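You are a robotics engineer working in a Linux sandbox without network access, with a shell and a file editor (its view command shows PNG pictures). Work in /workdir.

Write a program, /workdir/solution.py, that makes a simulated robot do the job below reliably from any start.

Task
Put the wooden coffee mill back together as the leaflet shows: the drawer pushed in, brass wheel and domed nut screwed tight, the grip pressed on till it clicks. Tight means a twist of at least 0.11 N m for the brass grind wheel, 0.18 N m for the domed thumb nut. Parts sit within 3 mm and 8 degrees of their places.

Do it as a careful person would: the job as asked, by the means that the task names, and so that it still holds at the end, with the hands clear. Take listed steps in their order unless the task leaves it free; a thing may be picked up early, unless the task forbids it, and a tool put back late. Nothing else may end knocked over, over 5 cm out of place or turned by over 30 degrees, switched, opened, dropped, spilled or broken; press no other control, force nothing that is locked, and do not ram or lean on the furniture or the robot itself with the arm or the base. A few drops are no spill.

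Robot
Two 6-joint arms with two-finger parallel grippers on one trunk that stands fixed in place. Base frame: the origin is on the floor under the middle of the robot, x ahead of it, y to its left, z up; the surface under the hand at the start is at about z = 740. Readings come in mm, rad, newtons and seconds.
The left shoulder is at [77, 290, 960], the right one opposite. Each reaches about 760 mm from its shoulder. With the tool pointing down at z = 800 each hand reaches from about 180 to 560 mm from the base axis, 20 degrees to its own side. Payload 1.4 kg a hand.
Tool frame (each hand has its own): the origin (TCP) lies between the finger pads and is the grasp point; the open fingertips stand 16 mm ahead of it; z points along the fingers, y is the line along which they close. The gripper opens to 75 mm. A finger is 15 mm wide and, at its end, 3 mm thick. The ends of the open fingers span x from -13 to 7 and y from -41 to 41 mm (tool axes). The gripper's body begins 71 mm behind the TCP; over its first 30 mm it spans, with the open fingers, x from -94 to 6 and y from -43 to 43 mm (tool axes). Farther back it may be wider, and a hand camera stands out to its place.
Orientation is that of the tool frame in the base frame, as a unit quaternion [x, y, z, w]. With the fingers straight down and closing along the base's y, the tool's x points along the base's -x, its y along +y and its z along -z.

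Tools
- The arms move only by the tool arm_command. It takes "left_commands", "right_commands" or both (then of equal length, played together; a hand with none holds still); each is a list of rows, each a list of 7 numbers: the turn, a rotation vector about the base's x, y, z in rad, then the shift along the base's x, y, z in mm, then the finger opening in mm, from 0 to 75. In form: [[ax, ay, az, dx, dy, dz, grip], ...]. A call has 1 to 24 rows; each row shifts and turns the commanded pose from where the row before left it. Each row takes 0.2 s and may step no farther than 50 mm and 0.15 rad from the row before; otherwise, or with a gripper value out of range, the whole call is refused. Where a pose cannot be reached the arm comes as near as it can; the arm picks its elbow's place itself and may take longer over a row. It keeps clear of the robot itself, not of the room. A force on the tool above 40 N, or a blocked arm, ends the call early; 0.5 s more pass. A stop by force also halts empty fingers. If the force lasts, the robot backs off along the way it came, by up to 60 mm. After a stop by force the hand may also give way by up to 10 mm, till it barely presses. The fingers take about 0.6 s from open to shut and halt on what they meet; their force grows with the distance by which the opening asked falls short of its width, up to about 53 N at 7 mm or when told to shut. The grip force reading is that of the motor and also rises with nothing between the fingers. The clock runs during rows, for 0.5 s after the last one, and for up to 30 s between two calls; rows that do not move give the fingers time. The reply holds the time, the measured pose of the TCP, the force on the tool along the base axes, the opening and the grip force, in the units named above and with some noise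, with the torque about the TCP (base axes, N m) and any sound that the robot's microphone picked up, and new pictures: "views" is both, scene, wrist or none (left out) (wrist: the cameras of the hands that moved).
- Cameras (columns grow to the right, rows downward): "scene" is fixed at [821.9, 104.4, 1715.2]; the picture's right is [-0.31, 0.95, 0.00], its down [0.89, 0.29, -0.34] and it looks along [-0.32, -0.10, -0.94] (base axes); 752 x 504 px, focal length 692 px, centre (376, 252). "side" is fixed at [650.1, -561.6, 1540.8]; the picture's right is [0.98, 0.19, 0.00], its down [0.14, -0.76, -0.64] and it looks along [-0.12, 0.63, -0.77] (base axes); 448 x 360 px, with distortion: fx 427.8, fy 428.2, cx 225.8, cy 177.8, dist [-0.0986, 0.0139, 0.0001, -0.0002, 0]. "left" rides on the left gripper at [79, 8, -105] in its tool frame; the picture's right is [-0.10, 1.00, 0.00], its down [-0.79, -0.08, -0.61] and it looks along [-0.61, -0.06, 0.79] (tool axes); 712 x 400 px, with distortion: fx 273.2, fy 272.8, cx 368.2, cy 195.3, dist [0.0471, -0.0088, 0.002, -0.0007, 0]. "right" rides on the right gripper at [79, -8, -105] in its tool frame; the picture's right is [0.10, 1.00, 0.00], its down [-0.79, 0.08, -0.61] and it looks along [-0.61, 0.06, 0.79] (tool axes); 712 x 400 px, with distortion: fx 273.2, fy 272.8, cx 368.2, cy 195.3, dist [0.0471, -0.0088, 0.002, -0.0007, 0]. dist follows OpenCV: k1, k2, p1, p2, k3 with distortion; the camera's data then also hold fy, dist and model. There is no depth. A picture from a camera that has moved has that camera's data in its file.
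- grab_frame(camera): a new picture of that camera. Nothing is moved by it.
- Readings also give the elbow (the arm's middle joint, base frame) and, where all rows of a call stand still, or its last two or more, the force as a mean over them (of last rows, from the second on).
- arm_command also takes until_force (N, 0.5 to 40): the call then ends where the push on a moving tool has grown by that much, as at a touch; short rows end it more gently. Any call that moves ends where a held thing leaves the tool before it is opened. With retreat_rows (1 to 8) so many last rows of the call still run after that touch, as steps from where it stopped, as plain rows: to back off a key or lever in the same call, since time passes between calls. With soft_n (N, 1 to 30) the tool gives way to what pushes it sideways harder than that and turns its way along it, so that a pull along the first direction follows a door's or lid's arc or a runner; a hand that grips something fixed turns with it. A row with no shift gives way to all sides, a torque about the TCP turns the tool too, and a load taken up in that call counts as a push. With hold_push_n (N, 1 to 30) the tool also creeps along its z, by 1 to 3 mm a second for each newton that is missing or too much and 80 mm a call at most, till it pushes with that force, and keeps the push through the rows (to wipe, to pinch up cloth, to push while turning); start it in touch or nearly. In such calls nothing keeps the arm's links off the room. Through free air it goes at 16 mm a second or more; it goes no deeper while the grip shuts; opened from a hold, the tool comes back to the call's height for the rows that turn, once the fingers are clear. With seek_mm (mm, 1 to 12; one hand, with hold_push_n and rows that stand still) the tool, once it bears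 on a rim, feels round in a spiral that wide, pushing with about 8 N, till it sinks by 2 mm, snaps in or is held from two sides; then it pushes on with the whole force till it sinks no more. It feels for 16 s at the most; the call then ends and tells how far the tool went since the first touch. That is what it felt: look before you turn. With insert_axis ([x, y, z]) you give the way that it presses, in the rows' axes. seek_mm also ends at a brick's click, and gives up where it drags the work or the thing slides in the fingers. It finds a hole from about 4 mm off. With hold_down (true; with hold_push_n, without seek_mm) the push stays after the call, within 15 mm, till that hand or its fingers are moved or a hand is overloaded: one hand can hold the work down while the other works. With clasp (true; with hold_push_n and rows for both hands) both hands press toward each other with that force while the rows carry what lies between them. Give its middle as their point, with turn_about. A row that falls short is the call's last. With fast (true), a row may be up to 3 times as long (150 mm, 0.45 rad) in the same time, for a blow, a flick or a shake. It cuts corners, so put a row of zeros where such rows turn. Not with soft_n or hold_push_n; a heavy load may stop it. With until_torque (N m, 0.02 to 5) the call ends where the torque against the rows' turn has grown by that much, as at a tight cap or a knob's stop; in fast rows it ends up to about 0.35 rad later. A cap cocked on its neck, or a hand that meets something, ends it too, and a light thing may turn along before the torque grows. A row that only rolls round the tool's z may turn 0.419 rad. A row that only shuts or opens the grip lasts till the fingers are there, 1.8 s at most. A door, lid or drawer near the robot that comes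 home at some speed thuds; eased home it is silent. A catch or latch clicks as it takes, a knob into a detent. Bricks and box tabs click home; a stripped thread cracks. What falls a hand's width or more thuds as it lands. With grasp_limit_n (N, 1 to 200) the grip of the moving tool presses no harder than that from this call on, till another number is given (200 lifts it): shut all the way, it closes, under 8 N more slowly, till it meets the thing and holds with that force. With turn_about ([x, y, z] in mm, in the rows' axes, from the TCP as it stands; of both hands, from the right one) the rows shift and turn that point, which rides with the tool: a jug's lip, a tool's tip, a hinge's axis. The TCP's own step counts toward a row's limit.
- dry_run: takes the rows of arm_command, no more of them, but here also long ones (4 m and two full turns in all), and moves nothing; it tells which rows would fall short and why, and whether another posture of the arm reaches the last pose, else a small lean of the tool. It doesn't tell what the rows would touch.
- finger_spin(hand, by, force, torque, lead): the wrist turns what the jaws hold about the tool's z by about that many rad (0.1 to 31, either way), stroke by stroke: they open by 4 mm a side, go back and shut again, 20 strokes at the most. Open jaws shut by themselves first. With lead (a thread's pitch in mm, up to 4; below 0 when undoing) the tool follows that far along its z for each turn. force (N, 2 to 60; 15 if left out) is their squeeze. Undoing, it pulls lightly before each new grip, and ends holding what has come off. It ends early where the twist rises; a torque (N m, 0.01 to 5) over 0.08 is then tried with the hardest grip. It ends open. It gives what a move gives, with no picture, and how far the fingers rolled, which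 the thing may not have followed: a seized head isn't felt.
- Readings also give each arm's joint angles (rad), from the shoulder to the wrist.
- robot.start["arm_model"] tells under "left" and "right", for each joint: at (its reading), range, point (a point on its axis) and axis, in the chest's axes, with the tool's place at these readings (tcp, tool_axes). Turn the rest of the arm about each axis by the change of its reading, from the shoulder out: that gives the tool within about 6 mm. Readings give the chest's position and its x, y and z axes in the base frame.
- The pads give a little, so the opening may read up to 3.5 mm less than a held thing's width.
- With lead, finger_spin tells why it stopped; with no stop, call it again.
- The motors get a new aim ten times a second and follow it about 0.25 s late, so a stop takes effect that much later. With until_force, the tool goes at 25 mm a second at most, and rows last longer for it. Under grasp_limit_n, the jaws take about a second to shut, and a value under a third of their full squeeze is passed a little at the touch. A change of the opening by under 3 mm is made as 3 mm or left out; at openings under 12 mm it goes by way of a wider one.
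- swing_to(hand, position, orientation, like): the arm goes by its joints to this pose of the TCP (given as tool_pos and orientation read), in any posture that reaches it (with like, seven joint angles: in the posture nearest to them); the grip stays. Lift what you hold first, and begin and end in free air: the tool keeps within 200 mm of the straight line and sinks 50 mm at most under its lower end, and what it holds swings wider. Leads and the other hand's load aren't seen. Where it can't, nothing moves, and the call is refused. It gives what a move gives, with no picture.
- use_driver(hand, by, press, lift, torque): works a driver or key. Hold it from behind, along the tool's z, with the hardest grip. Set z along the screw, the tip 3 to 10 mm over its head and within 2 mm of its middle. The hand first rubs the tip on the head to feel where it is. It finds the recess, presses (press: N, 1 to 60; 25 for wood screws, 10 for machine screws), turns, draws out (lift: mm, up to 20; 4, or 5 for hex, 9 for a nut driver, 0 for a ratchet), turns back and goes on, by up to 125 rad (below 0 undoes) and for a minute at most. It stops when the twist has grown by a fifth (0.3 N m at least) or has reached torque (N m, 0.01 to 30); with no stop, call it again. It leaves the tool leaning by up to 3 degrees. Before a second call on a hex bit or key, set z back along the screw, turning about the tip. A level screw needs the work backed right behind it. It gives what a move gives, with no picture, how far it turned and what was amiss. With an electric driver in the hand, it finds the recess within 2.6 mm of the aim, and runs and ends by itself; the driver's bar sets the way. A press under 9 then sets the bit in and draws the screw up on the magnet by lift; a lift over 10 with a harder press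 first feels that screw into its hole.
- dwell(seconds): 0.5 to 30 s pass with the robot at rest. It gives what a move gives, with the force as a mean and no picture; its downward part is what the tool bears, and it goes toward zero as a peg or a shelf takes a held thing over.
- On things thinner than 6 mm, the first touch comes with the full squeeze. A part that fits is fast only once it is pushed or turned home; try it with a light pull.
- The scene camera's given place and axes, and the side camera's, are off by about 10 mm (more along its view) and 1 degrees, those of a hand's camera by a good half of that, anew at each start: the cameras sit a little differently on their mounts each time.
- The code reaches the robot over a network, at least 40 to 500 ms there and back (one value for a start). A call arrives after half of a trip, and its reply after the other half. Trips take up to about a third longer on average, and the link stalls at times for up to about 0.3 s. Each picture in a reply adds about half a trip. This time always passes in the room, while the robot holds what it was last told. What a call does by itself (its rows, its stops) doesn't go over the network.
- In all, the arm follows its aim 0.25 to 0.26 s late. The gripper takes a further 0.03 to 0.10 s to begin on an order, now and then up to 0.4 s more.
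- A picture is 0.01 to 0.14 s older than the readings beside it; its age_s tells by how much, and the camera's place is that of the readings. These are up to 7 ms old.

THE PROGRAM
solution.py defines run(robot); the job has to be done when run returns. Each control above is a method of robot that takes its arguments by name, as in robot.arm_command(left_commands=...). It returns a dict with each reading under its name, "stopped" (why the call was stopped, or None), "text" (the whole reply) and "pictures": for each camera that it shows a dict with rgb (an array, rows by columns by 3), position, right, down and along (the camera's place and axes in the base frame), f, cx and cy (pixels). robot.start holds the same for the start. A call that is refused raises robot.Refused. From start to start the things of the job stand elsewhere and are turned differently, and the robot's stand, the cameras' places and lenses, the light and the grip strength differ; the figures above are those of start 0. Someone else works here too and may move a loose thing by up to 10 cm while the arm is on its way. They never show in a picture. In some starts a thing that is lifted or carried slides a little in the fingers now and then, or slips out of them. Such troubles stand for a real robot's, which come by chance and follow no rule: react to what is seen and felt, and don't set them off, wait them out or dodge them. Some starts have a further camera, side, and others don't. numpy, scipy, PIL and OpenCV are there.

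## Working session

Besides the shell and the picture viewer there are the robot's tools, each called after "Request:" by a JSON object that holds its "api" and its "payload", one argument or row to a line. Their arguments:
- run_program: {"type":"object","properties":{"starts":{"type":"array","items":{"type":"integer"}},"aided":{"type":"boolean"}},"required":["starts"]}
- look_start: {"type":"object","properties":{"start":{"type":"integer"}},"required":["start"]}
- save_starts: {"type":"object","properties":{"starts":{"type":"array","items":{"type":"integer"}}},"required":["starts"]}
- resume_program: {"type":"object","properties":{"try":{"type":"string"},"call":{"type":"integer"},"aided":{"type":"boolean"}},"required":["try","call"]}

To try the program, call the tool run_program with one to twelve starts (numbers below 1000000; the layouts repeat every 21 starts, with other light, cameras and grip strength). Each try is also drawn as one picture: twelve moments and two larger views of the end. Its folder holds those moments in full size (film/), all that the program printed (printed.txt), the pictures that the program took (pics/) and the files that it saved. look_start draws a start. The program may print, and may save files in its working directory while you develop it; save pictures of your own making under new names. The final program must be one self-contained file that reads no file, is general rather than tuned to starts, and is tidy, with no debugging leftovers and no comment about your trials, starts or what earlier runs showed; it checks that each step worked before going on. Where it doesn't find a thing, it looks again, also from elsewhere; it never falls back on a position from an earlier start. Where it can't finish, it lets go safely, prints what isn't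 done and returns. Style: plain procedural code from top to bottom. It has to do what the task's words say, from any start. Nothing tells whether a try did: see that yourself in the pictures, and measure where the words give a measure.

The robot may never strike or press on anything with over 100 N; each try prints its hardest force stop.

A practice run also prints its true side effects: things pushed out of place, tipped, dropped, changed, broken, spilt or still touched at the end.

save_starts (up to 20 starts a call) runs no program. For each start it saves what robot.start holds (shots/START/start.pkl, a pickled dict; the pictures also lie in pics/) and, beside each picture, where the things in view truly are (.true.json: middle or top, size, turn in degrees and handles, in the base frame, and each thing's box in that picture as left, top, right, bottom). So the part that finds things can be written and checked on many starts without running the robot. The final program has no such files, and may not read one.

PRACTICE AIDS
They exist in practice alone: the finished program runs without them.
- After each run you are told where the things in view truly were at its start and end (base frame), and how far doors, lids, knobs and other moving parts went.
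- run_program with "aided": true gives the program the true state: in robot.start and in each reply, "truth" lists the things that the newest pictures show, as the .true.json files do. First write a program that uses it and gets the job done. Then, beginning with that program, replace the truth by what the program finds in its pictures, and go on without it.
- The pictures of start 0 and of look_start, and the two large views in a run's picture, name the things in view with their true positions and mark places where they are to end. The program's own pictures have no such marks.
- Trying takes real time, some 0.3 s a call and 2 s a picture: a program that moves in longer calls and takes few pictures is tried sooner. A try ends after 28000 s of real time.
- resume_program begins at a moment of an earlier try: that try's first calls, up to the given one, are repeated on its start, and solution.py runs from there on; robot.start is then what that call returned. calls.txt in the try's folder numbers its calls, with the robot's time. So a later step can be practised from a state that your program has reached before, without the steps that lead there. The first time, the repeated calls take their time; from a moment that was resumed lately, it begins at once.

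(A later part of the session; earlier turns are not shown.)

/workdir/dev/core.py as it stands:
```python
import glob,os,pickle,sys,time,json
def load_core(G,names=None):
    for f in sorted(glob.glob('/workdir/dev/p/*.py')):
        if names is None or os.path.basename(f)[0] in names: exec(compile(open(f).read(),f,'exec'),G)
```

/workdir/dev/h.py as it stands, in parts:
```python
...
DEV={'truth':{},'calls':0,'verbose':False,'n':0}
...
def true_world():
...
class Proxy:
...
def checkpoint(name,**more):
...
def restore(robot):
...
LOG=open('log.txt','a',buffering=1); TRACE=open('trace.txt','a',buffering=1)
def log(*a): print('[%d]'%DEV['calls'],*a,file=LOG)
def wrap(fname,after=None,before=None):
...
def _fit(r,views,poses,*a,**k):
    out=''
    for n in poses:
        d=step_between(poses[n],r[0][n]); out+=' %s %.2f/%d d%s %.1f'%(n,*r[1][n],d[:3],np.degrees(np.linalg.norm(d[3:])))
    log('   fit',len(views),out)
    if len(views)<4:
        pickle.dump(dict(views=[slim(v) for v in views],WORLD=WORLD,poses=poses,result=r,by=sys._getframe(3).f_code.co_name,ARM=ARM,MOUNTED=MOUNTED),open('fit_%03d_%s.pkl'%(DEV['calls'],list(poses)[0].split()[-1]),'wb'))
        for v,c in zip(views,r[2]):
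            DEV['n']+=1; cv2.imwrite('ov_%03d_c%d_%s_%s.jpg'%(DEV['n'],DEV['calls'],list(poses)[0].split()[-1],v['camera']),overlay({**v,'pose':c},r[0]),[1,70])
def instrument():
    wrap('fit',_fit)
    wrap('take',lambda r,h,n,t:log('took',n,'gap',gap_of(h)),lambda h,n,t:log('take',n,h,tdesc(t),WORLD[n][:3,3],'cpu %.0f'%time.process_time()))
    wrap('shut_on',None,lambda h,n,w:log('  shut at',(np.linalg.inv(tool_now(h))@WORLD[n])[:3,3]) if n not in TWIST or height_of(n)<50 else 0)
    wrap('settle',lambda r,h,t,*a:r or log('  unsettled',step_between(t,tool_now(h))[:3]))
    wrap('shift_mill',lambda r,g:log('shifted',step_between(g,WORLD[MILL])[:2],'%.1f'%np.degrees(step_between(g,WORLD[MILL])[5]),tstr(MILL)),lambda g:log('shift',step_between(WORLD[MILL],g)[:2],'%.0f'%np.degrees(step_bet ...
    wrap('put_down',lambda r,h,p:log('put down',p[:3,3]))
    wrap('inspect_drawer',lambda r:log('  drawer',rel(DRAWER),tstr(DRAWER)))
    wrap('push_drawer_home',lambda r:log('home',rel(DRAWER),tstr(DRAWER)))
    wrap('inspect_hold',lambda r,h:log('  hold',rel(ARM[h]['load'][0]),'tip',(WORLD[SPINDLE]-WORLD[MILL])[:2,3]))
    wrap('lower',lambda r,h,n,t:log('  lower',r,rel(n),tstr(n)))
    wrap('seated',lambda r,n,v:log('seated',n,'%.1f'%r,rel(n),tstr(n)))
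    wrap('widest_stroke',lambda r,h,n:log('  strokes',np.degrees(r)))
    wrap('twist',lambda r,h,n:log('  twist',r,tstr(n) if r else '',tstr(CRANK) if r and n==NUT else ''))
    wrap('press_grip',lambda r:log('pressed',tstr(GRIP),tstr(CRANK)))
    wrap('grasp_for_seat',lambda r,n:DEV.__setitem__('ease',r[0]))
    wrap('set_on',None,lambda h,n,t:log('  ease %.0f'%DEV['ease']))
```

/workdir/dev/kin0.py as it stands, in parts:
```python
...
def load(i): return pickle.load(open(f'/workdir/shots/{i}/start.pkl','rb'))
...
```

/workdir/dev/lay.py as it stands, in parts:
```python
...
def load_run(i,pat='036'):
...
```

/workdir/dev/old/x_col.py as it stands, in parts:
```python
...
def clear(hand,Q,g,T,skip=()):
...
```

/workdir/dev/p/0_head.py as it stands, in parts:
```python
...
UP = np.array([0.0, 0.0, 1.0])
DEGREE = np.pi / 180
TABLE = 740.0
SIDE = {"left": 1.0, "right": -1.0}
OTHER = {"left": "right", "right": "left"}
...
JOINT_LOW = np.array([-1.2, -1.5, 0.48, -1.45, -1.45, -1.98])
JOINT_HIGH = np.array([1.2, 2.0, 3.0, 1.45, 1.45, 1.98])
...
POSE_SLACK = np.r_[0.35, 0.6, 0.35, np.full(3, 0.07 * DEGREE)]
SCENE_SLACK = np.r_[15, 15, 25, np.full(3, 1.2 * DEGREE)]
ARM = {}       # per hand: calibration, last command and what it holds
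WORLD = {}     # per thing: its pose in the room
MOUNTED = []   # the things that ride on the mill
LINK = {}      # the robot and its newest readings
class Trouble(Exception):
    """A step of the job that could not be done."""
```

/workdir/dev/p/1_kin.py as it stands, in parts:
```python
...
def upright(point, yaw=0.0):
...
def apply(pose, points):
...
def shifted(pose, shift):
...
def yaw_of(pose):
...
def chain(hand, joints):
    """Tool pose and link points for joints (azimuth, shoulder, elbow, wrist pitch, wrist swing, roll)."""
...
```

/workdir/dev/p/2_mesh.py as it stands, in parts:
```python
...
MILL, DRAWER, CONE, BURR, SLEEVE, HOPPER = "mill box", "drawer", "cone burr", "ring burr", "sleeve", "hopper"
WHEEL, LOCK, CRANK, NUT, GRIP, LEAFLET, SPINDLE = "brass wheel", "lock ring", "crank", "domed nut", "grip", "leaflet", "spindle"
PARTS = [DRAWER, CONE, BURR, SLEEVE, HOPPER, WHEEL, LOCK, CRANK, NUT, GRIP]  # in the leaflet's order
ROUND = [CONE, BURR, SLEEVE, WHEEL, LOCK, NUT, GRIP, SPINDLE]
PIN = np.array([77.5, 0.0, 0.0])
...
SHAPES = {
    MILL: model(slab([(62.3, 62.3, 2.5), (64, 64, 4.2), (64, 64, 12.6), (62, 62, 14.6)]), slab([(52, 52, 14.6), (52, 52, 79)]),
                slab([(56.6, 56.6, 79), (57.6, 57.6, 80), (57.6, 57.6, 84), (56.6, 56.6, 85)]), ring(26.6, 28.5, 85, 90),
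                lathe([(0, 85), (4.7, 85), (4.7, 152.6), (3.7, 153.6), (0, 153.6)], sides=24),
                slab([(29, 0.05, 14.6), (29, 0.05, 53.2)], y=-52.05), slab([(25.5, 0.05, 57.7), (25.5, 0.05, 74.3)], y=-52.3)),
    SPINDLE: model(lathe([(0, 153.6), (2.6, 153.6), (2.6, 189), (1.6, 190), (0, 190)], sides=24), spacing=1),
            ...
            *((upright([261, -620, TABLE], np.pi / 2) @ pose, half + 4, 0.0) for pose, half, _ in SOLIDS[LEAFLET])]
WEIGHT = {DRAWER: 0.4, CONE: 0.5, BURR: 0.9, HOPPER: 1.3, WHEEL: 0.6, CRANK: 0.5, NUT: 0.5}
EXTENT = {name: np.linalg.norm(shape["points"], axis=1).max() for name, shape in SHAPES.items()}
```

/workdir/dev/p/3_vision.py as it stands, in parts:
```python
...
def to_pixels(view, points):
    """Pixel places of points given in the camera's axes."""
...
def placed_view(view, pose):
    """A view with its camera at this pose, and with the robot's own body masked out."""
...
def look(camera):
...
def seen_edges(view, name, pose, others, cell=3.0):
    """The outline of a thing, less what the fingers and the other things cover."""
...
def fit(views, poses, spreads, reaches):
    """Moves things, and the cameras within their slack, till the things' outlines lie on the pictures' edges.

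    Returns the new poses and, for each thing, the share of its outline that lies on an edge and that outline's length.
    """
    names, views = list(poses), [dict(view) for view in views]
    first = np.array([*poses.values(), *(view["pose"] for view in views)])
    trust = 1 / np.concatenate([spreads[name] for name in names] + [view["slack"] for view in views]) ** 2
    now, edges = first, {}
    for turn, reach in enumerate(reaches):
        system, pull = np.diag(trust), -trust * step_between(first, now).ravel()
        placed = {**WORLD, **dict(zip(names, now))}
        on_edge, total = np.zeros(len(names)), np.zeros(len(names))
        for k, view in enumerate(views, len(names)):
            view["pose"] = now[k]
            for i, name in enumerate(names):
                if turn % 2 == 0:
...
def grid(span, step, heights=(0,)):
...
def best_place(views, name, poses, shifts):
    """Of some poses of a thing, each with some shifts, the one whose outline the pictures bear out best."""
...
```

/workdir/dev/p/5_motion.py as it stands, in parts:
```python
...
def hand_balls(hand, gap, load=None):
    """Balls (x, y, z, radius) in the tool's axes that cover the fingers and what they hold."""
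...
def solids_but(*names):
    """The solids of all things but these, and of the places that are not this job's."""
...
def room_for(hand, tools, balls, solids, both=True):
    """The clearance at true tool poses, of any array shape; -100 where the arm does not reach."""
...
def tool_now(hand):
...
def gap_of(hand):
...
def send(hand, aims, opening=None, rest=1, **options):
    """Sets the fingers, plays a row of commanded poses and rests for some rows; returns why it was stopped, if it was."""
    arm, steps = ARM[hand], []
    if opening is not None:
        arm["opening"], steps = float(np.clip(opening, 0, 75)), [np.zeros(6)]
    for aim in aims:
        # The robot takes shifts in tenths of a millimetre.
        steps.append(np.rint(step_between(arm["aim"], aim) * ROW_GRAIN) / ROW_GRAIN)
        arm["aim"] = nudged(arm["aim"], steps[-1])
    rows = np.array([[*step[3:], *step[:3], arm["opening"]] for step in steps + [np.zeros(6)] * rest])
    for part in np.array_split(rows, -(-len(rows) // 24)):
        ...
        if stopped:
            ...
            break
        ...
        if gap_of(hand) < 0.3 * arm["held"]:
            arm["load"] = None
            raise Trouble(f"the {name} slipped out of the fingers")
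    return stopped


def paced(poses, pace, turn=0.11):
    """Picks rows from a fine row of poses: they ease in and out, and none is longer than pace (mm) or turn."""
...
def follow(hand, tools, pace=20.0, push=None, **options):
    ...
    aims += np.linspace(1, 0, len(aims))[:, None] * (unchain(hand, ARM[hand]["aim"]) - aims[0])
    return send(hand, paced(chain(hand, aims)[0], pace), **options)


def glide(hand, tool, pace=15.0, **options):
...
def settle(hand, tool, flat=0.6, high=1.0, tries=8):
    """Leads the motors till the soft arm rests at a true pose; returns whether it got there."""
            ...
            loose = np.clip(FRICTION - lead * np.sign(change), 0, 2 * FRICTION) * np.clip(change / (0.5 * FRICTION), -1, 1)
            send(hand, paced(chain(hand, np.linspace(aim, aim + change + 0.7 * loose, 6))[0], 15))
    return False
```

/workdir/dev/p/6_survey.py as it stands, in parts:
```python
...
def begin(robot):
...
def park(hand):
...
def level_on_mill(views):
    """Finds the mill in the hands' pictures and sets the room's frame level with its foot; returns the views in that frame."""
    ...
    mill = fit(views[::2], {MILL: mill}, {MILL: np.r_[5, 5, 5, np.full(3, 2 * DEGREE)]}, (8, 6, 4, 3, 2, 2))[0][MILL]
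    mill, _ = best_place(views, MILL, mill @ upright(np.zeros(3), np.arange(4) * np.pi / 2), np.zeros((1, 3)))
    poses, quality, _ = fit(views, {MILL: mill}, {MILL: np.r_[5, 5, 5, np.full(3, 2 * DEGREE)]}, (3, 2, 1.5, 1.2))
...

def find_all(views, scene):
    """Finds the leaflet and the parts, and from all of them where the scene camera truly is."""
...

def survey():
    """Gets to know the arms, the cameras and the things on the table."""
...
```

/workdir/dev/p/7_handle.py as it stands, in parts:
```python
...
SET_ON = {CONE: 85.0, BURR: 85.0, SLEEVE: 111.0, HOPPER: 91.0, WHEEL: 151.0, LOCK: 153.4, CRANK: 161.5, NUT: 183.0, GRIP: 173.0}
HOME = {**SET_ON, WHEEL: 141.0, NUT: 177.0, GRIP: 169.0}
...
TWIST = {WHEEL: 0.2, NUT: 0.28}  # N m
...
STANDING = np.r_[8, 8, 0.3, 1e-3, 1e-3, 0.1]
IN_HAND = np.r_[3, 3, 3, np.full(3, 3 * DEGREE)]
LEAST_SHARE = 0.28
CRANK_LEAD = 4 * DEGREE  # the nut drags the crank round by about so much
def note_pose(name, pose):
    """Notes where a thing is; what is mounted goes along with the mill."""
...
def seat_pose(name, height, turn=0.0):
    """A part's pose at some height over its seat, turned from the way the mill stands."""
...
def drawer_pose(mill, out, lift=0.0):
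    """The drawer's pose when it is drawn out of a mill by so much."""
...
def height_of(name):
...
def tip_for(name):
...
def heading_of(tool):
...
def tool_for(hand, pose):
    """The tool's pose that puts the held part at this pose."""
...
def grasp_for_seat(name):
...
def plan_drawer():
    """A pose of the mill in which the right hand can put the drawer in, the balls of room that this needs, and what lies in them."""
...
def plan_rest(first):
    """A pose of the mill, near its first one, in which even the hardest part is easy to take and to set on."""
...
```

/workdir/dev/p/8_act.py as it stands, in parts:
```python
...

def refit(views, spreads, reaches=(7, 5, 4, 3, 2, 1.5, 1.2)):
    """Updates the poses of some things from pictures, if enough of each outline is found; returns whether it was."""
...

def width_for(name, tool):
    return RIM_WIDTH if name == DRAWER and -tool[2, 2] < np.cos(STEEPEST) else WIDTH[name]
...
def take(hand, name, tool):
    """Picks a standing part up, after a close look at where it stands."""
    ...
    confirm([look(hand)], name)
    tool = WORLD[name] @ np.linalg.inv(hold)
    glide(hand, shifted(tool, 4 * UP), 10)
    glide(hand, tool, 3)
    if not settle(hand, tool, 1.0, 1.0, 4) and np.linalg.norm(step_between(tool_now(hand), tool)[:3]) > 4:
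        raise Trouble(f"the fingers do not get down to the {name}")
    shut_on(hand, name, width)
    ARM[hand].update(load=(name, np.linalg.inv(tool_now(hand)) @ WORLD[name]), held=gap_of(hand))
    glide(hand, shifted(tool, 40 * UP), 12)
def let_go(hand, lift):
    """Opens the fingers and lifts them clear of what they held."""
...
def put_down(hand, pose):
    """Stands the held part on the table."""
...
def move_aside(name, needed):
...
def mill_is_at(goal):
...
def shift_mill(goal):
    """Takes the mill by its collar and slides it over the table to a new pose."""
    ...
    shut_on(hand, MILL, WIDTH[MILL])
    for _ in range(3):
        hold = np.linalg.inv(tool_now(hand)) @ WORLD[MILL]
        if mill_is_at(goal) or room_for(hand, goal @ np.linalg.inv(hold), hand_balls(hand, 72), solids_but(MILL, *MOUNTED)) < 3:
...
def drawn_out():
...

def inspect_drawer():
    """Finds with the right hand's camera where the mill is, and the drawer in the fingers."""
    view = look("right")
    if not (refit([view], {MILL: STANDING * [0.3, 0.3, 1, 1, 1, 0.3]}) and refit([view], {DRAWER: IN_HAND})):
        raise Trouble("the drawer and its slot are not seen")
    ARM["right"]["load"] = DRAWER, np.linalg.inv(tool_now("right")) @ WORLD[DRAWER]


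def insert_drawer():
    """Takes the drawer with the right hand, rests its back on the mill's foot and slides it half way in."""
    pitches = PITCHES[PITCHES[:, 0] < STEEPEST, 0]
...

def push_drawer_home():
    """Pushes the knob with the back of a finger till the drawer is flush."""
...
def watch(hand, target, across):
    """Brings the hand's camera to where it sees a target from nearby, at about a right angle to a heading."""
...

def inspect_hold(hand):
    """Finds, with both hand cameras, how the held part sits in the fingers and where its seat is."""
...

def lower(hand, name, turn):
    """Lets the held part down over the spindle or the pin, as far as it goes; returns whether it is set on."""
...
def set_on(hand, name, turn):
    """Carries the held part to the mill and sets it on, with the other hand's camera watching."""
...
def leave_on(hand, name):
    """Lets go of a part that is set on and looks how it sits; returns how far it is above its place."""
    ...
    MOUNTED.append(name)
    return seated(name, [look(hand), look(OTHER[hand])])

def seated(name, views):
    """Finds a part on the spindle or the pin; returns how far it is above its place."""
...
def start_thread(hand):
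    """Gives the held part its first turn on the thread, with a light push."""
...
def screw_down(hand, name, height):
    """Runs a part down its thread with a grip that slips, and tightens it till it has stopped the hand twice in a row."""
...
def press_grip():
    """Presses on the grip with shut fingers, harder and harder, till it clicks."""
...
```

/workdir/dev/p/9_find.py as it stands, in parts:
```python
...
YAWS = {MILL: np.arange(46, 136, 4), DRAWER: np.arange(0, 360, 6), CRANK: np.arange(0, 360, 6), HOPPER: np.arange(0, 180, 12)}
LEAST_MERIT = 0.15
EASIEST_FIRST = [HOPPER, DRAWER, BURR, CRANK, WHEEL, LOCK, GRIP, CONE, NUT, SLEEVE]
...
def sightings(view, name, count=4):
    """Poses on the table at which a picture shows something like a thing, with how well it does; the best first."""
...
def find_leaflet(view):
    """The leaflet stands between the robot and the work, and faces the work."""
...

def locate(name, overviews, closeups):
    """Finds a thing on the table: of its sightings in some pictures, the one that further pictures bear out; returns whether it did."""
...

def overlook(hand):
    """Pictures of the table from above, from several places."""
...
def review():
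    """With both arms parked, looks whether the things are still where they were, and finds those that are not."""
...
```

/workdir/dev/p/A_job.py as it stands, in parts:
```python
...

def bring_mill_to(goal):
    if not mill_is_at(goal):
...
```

View /workdir/v/a.png

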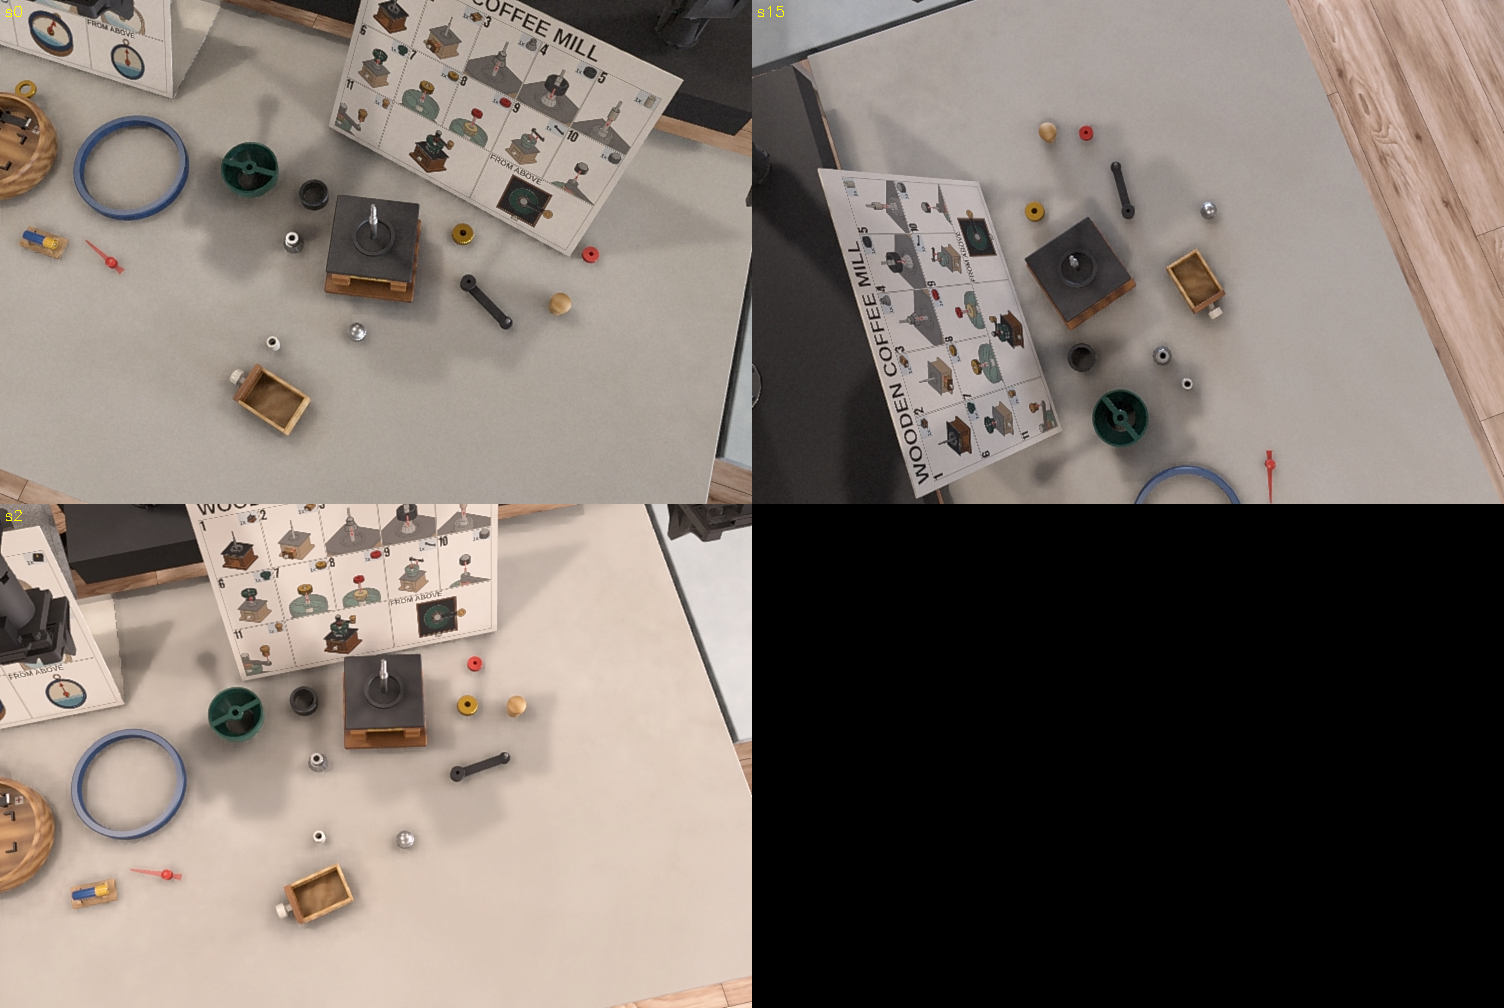

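```bash
cd /workdir/dev; python3 - <<'E'
import re
s=open('p/6_survey.py').read()
old=s[s.index('def find_all'):s.index('def survey')]
new='''def register(scene, views):
    """Finds from the known things where the scene camera truly is; returns its view from there."""
    spreads = {name: STANDING * [1, 1, 1, 1, 1, 0.01 if name in ROUND else 1] for name in WORLD}
    poses, _, cameras = fit([scene] + views, dict(WORLD), spreads, (8, 6, 4, 3, 2, 2, 1.5, 1.2))
    WORLD.update(poses)
    LINK["scene"] = cameras[0]
    return placed_view(scene, cameras[0])


def find_all(views, scene):
    """Finds the leaflet and the parts, the large ones first."""
    seen, _ = best_place([scene], MILL, [WORLD[MILL]], grid(60, 1.5))
    scene = placed_view(scene, shifted(scene["pose"], WORLD[MILL][:3, 3] - seen[:3, 3]))
    WORLD[LEAFLET] = fit(views, {LEAFLET: find_leaflet(scene)}, {LEAFLET: STANDING}, (12, 9, 6, 4, 3, 2, 1.5, 1.2))[0][LEAFLET]
    for names, slack in ((EASIEST_FIRST[:4], 12), (EASIEST_FIRST[4:], 4)):
        scene = register(scene, views[::2])
        for name in names:
            locate(name, [{**scene, "slack": SCENE_SLACK * slack / 60}], views, slack)
    register(scene, views)


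'''
s=s.replace(old,new); open('p/6_survey.py','w').write(s)
s=open('p/9_find.py').read()
old=s[s.index('def locate'):s.index('def overlook')]
new='''def locate(name, overviews, closeups, span=4):
    """Finds a thing on the table: of its sightings in some pictures, the one that further pictures bear out; returns whether it did."""
    best = (LEAST_MERIT, None)
    for view in overviews:
        for score, pose in sightings(view, name):
            if score > best[0]:
                views = [view] + sorted(closeups, key=lambda other: -len(seen_edges(other, name, pose, WORLD)))[:8]
                poses = [pose, pose @ upright(PIN, np.pi)] if name == CRANK else [pose]
                pose, _ = best_place(views, name, poses, grid(span, 1.5))
                poses, quality, _ = fit(views, {name: pose}, {name: STANDING}, (4, 3, 2, 1.5, 1.2, 1))
                share, length = quality[name]
                best = max(best, (score * share * length / (length + 40), poses[name]), key=lambda choice: choice[0])
    if best[1] is not None:
        note_pose(name, best[1])
    return best[1] is not None


'''
s=s.replace(old,new); open('p/9_find.py','w').write(s)
E
(python3 t27.py 0 > o0.txt 2>&1 &  python3 t27.py 1 > o1.txt 2>&1; wait); cat o0.txt o1.txt
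```

```text
0 8+33s [0.  1.4 0.  0.  0.  0.  0.1 0.  1.  0.1 0.2 1.8] [ 0.  -0.1  0.   0.   0. ] 267
3 9+30s [0.1 1.6 0.1 0.1 0.1 0.1 0.2 0.1 0.2 0.1 0.1 0.1] [-0.   0.   0.1 -0.   0. ] 268
5 8+30s [0.  1.9 0.1 0.1 0.1 0.1 0.3 0.1 0.1 0.1 0.3 0.2] [-0.   0.2  0.1  0.   0. ] 268
9 10+32s [0.1 1.4 0.4 0.1 0.1 0.1 0.2 0.1 0.3 0.2 0.1 0.1] [ 0.   0.1 -0.   0.1  0. ] 268
13 9+26s [0.1 1.1 0.5 0.  0.1 0.3 0.2 0.1 0.1 0.1 0.1 0.1] [-0.   0.1  0.3  0.  -0.1] 268
18 5+18s [0.1 2.5 0.3 0.3 0.2 0.2 0.3 0.1 0.3 0.1 5.3 0.1] [ 0.   0.3 -0.   0.1  0.1] 271
2 8+31s [0.  0.6 0.2 0.1 0.1 0.1 0.1 0.1 0.1 0.1 0.1 0.2] [-0.   0.   0.2 -0.   0. ] 255
4 7+28s [0.1 0.4 0.2 0.1 0.1 0.1 0.1 0.  0.1 0.1 0.1 0.1] [ 0.  -0.   0.1  0.  -0. ] 266
6 8+31s [0.  0.4 0.2 0.1 0.  0.1 0.1 0.1 1.3 0.1 0.  0.2] [ 0.  0. -0.  0.  0.] 266
11 8+34s [0.1 1.6 0.  0.1 0.2 0.  0.  0.1 0.2 0.1 0.1 0.1] [ 0.  -0.1  0.1  0.1  0.1] 266
15 7+29s [0.1 0.8 0.2 0.1 0.1 0.2 0.1 0.2 0.5 0.  0.1 0.1] [ 0.  -0.1  0.1  0.   0. ] 266
```

```bash
cd /workdir/dev; cat > t29.py <<'E'
from lay import *
def overlay(v,poses=None,g=0.7):
    poses=poses or WORLD; im=(255*(v['rgb'][...,::-1]/255.)**g).astype(np.uint8); im=cv2.resize(im,None,fx=2,fy=2,interpolation=cv2.INTER_CUBIC); inv=np.linalg.inv(v['pose'])
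    for n,P in poses.items():
        i=seen_edges(v,n,P,{**WORLD,**poses})
        for p in to_pixels(v,apply(inv@P,SHAPES[n]['points'][i]))*2+.5: cv2.circle(im,(int(p[0]*8),int(p[1]*8)),7,(255,0,255),-1,cv2.LINE_AA,3)
    return im
i=18
D=load_run(i); T=pickle.load(open('/workdir/runs/036_start%d/ck_cal.pkl'%i,'rb'))['WORLD']; WORLD.clear(); t=time.time()
views=[placed_view({**w,'slack':POSE_SLACK/4},w['pose']) for w in D.pop('views')]
WORLD[MILL]=sightings(D['scene'],MILL,1)[0][1]; WORLD[LEAFLET]=find_leaflet(D['scene']); p0=views[0]['pose']
views=level_on_mill(views)
find_all(views,{**D['late'],'slack':SCENE_SLACK})
print(WORLD[NUT][:3,3],T[NUT][:3,3],D['truth'][NUT]['centre'],WORLD[MILL][:3,3],D['truth'][MILL]['centre'])
sc=placed_view({**D['late'],'slack':SCENE_SLACK},LINK['scene'])
vs=[sc]+sorted(views, key=lambda other: -len(seen_edges(other, NUT, WORLD[NUT], WORLD)))[:7]
ims=[]
for v in vs:
    im=overlay(v); p=(to_pixels(v,apply(np.linalg.inv(v['pose']),WORLD[NUT][:3,3]+10*UP))*2).astype(int); im=np.pad(im,((100,100),(100,100),(0,0)))
    ims.append(cv2.resize(im[p[1]+20:p[1]+180,p[0]+20:p[0]+180],None,fx=2,fy=2))
cv2.imwrite('/workdir/v/a.png',np.vstack([np.hstack(ims[:4]),np.hstack(ims[4:])]))
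E
python3 t29.py
```

```text
Traceback (most recent call last):
  File "/workdir/dev/t29.py", line 14, in <module>
    print(WORLD[NUT][:3,3],T[NUT][:3,3],D['truth'][NUT]['centre'],WORLD[MILL][:3,3],D['truth'][MILL]['centre'])
                                        ~~~~~~~~~~~~~~~^^^^^^^^^^
IndexError: only integers, slices (`:`), ellipsis (`...`), numpy.newaxis (`None`) and integer or boolean arrays are valid indices
```

View /workdir/v/a.png

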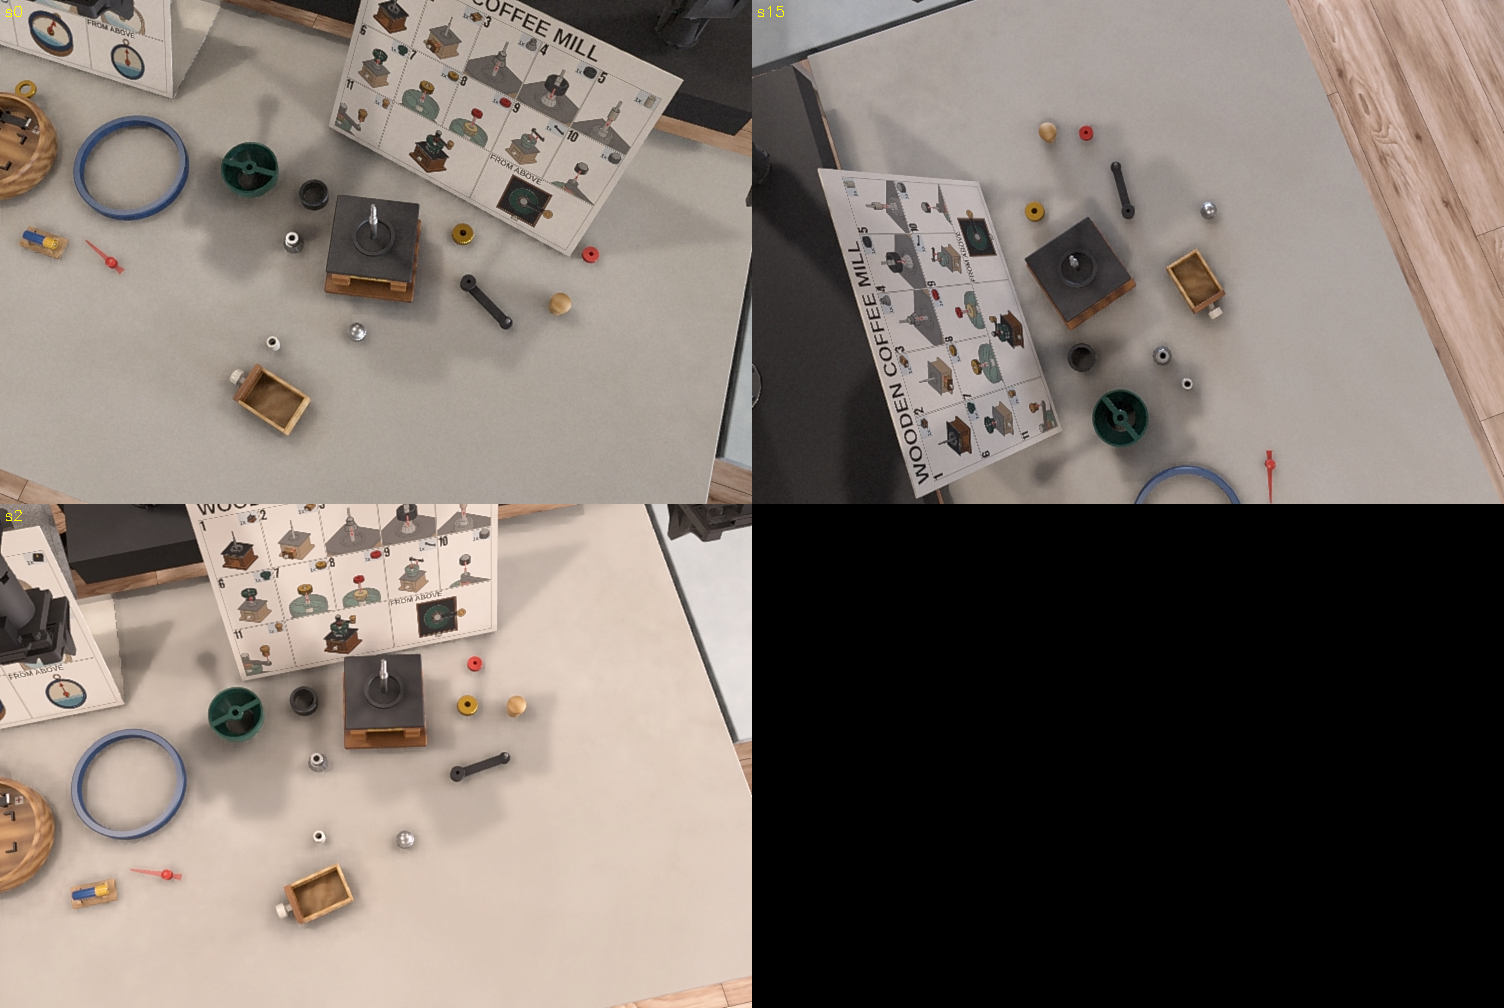

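```bash
cd /workdir/dev; sed -i "s/D\['truth'\]\[NUT\]\['centre'\]/D['truth'][NUT][:3,3]/; s/D\['truth'\]\[MILL\]\['centre'\]/D['truth'][MILL][:3,3]/" t29.py; python3 t29.py
```

```text
[706.4   9.  739.9] [706.6   9.3 740.8] [705.   9. 740.] [455.    7.7 740.1] [455.   8. 740.]
```

```bash
cd /workdir/dev; python3 - <<'E'
def sub(f,a,b,n=1):
    s=open(f).read(); assert a in s,(f,a); open(f,'w').write(s.replace(a,b) if n==0 else s.replace(a,b,n))
def span(f,a,b,new):
    s=open(f).read(); i=s.index(a); j=s.index(b,i) if b else len(s); open(f,'w').write(s[:i]+new+s[j:])
sub('p/2_mesh.py','DRAWER: 0.4, CONE','DRAWER: 0.9, CONE')
sub('p/3_vision.py','''    trust = 1 / np.concatenate([spreads[name] for name in names] + [view["slack"] for view in views]) ** 2
''','''    trust = 1 / np.concatenate([spreads[name] * [1, 1, 1, 1, 1, 0.01 if name in ROUND else 1] for name in names]
                               + [view["slack"] for view in views]) ** 2
''')
sub('p/6_survey.py','''    spreads = {name: STANDING * [1, 1, 1, 1, 1, 0.01 if name in ROUND else 1] for name in WORLD}
    poses, _, cameras = fit([scene] + views, dict(WORLD), spreads, (8''','''    poses, _, cameras = fit([scene] + views, dict(WORLD), dict.fromkeys(WORLD, STANDING), (8''')
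sub('p/5_motion.py','''    return send(hand, paced(chain(hand, aims)[0], pace), **options)''','''    return send(hand, paced(chain(hand, np.clip(aims, JOINT_LOW, JOINT_HIGH))[0], pace), **options)''')
sub('p/5_motion.py','''np.linspace(aim, aim + change + 0.7 * loose, 6))[0], 15))''','''np.linspace(aim, np.clip(aim + change + 0.7 * loose, JOINT_LOW, JOINT_HIGH), 6))[0], 15))''')
sub('p/5_motion.py','''            arm["load"] = None
            raise Trouble(f"the {name} slipped''','''            arm["load"] = None
            del WORLD[name]
            raise Trouble(f"the {name} slipped''')
sub('p/7_handle.py','''IN_HAND =''','''NEARBY = np.r_[2.5, 2.5, 1.5, 1e-3, 1e-3, 0.04]
IN_HAND =''')
span('p/8_act.py','def refit','def width_for','''def refit(views, spreads, reaches=REACHES):
    """Updates the poses of some things from pictures, if enough of each outline is found; returns whether it was."""
    poses, quality, _ = fit(views, {name: WORLD[name] for name in spreads}, spreads, reaches)
    if min(share for share, _ in quality.values()) < LEAST_SHARE:
        return False
    for name, pose in poses.items():
        note_pose(name, pose)
    return True


def confirm(views, name):
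    """Makes sure by pictures that a thing stands on the table, within a finger's width of where it should."""
    known = upright([*WORLD[name][:2, 3], TABLE], yaw_of(WORLD[name]))
    turns = np.arange(-21, 22, 3) * DEGREE if name not in ROUND else np.zeros(1)
    searched, _ = best_place(views, name, known @ upright(np.zeros(3), turns), grid(10.5, 1.5))
    (stayed, (stayed_share, _)), (moved, (moved_share, _)) = (
        [result[name] for result in fit(views, {name: pose}, {name: NEARBY}, REACHES)[:2]] for pose in (known, searched))
    if max(stayed_share, moved_share - 0.12) < LEAST_SHARE:
        if name != MILL:
            del WORLD[name]
        raise Trouble(f"the {name} is not where it was")
    note_pose(name, moved if moved_share > stayed_share + 0.12 else stayed)


''')
sub('p/7_handle.py','LEAST_SHARE = 0.28','REACHES = (6, 5, 4, 3, 2, 1.5, 1.2)\nLEAST_SHARE = 0.28')
sub('p/8_act.py','''    tool = WORLD[name] @ np.linalg.inv(hold)
    glide(hand, shifted(tool, 4 * UP), 10)
''','''    tool = WORLD[name] @ np.linalg.inv(hold)
    if room_for(hand, tool, hand_balls(hand, width + 14), solids_but(name)) < -3.5:
        raise Trouble(f"the {name} cannot be taken that way")
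    glide(hand, shifted(tool, 4 * UP), 10)
''')
sub('p/8_act.py','''@ WORLD[name]), held=gap_of(hand))''','''@ WORLD[name]), held=gap_of(hand), origin=WORLD[name])''')
span('p/8_act.py','def inspect_drawer','def insert_drawer','''def inspect_drawer():
    """Finds from the side and from above where the mill is, and the drawer in the fingers; returns whether it did."""
    views = [look("right"), {**look("scene"), "slack": SCENE_SLACK / 6}]
    if not refit(views, {MILL: NEARBY, DRAWER: IN_HAND}):
        return False
    ARM["right"]["load"] = DRAWER, np.linalg.inv(tool_now("right")) @ WORLD[DRAWER]
    return True


''')
span('p/8_act.py','''    for _ in range(3):
        glide("right", tool_for("right", drawer_pose(WORLD[MILL], 96, 12))''','def push_drawer_home','''    for _ in range(4):
        glide("right", tool_for("right", drawer_pose(WORLD[MILL], 98, 12)), 6, rest=2)
        if not inspect_drawer():
            raise Trouble("the drawer and its slot are not seen")
        settle("right", tool_for("right", drawer_pose(WORLD[MILL], 91, 6)), 1.5, 2.0, 2)
        settle("right", tool_for("right", drawer_pose(WORLD[MILL], 89, 2)), 0.8, 1.2, 4)
        for out in (78, 62, 46):
            glide("right", tool_for("right", drawer_pose(WORLD[MILL], out, 2)), 4)
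            if drawn_out() > out + 7:
                break
        if inspect_drawer() and drawn_out() < 54:
            let_go("right", 32)
            MOUNTED.append(DRAWER)
            return
        glide("right", tool_for("right", drawer_pose(WORLD[MILL], 96, 3)), 6)
    raise Trouble("the drawer does not go into its slot")


''')
span('p/8_act.py','def inspect_hold','def lower','''def both_views(hand):
    """Pictures of both hand cameras, in the frame of this hand."""
    return [look(hand), {**look(OTHER[hand]), "slack": 3 * POSE_SLACK}]


def inspect_hold(hand):
    """Finds, with both hand cameras, how the held part sits in the fingers and where its seat is."""
    name, views = ARM[hand]["load"][0], both_views(hand)
    if not refit(views, {MILL: NEARBY}):
        raise Trouble("the mill is not where it was")
    WORLD[name] = best_place(views, name, [WORLD[name]], grid(7.5, 1.5, np.arange(-9, 5, 1.5)))[0]
    spreads = {MILL: NEARBY, CRANK if name == GRIP else SPINDLE: NEARBY * [1, 1, 0.3, 1, 1, 1], name: IN_HAND}
    if not refit(views, spreads, (5, 4, 3, 2, 1.5, 1.2)):
        raise Trouble(f"the {name} is not seen in the fingers")
    ARM[hand]["load"] = name, np.linalg.inv(tool_now(hand)) @ WORLD[name]


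''')
sub('p/8_act.py','seated(name, [look(hand), look(OTHER[hand])])','seated(name, both_views(hand))')
sub('p/9_find.py','''                poses = [pose, pose @ upright(PIN, np.pi)] if name == CRANK else [pose]
                pose, _ = best_place(views, name, poses, grid(span, 1.5))
''','''                pose, _ = best_place(views, name, pose @ ALIKE.get(name, np.eye(4)[None]), grid(span, 1.5))
''')
sub('p/9_find.py','LEAST_MERIT =','''ALIKE = {MILL: upright(np.zeros(3), np.arange(4) * np.pi / 2), CRANK: upright([np.zeros(3), PIN], np.array([0, np.pi]))}
LEAST_MERIT =''')
sub('p/6_survey.py','mill @ upright(np.zeros(3), np.arange(4) * np.pi / 2)','mill @ ALIKE[MILL]')
span('p/A_job.py','def bring_mill_to',None,'''def require(name):
    if name not in WORLD:
        raise Trouble(f"the {name} is not found")


def bring_mill_to(goal):
    if not mill_is_at(goal):
        shift_mill(goal)


def fit_drawer():
    """Makes room before the slot, puts the drawer in and pushes it home."""
    require(DRAWER)
    if DRAWER not in MOUNTED:
        goal, needed, in_the_way = plan_drawer()
        for name in in_the_way:
            move_aside(name, needed)
        bring_mill_to(goal)
        insert_drawer()
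    push_drawer_home()


def bring_mill_back(first):
    bring_mill_to(plan_rest(first))


def fit_part(name):
    """Sets a part on the mill, and screws or presses it home if it is of that kind."""
    require(name)
    if name not in MOUNTED:
        ease, hand, tool, turn = grasp_for_seat(name)
        if ease < 0:
            raise Trouble(f"no hand can take the {name}")
        take(hand, name, tool)
        set_on(hand, name, turn + CRANK_LEAD * (name == CRANK))
        if name in TWIST:
            start_thread(hand)
            screw_down(hand, name, SET_ON[name] - 1.5)
            watch(OTHER[hand], seat_pose(name, HOME[name])[:3, 3], heading_of(tool_now(hand)))
        if leave_on(hand, name) > 3 + 2 * (name == GRIP):
            raise Trouble(f"the {name} has not gone down to its place")
    if name == GRIP:
        press_grip()


def withdraw():
    """Puts back or lets go of whatever is held, and parks both arms."""
    for hand in sorted(SIDE, key=lambda hand: bool(ARM[hand]["load"])):
        if ARM[hand]["load"]:
            name = ARM[hand]["load"][0]
            if np.linalg.norm(WORLD[name][:2, 3] - seat_pose(name, 0)[:2, 3]) < 20:
                glide(hand, shifted(tool_now(hand), max(tip_for(name) + 20 - height_of(name), 1) * UP), 6)
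            put_down(hand, ARM[hand]["origin"])
        elif gap_of(hand) > ARM[hand]["opening"] + 3:
            let_go(hand, 35)
        park(hand)


def attempt(step, *args):
    """Does a step of the job, and tries it again from a fresh look if it goes wrong."""
    for left in range(3, -1, -1):
        try:
            withdraw()
            review()
            return step(*args)
        except Trouble as trouble:
            if not left:
                raise
            print(f"Trying again, as {trouble}.")


def run(robot):
    begin(robot)
    to_do = list(PARTS)
    try:
        survey()
        first = WORLD[MILL]
        for name in PARTS:
            if name == DRAWER:
                attempt(fit_drawer)
                attempt(bring_mill_back, first)
            else:
                attempt(fit_part, name)
            to_do.remove(name)
    except (Trouble, robot.Refused) as trouble:
        print(f"Stopped, as {trouble}. Not done: {', '.join(to_do)}.")
    withdraw()
''')
E
cat > e22.py <<'E'
real_run=run
def run(robot):
    robot=Proxy(robot); done=restore(robot); DEV['aided']=bool(DEV['truth']); instrument()
    if done is None: begin(robot)
    def cal():
        survey(); LINK['first']=WORLD[MILL]
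        if DEV['aided']:
            LINK['robot'].grab_frame(camera='scene'); T=true_world(); G=WORLD[MILL]@np.linalg.inv(T[MILL])
            log('survey errors',np.array([np.linalg.norm((WORLD[n]-G@T[n])[:2,3]) if n in WORLD and n in T else -1 for n in PARTS]))
    steps=[('drawer',fit_drawer,()),('rest',lambda:bring_mill_back(LINK['first']),())]+[(n.replace(' ','_'),fit_part,(n,)) for n in PARTS[1:]]
    names=[s[0] for s in steps]; name='cal'
    try:
        if done is None: cal(); checkpoint('cal')
        for name,f,a in steps[names.index(done)+1 if done in names else 0:]:
            attempt(f,*a); checkpoint(name)
        withdraw(); print('DONE',DEV['calls'])
    except Exception: print('FAILED in',name,DEV['calls'],traceback.format_exc()[-300:])
    import resource; log('rss',resource.getrusage(0).ru_maxrss//1000,'cpu',time.process_time())
E
python3 - <<'E'
s=open('/workdir/dev/h.py').read()
s=s.replace("    wrap('set_on',None,","    wrap('withdraw',None,lambda:log('withdraw',repr(sys.exc_info()[1])))\n    wrap('overlook',None,lambda h:log('overlook'))\n    wrap('locate',lambda r,n,*a:log('located',n,r,WORLD[n][:3,3] if r else ''))\n    wrap('set_on',None,")
s=s.replace("    if len(views)<4:\n","    if len(views)<4 and sys._getframe(2).f_code.co_name!='review':\n")
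s=s.replace("def log(*a): print('[%d]'%DEV['calls'],*a,file=LOG)","_print=print\ndef log(*a): _print('[%d]'%DEV['calls'],*a,file=LOG)\ndef print(*a,**k):\n    _print(*a,**k)\n    if 'file' not in k: log('PRINT',*a)")
open('/workdir/dev/h.py','w').write(s)
E
./mk.sh p/*.py h.py e22.py; df -h /workdir | tail -1; du -sh /workdir/runs
```

```text
built
/dev/vda        252G  3.6G   78G   5% /
1.6G	/workdir/runs
```

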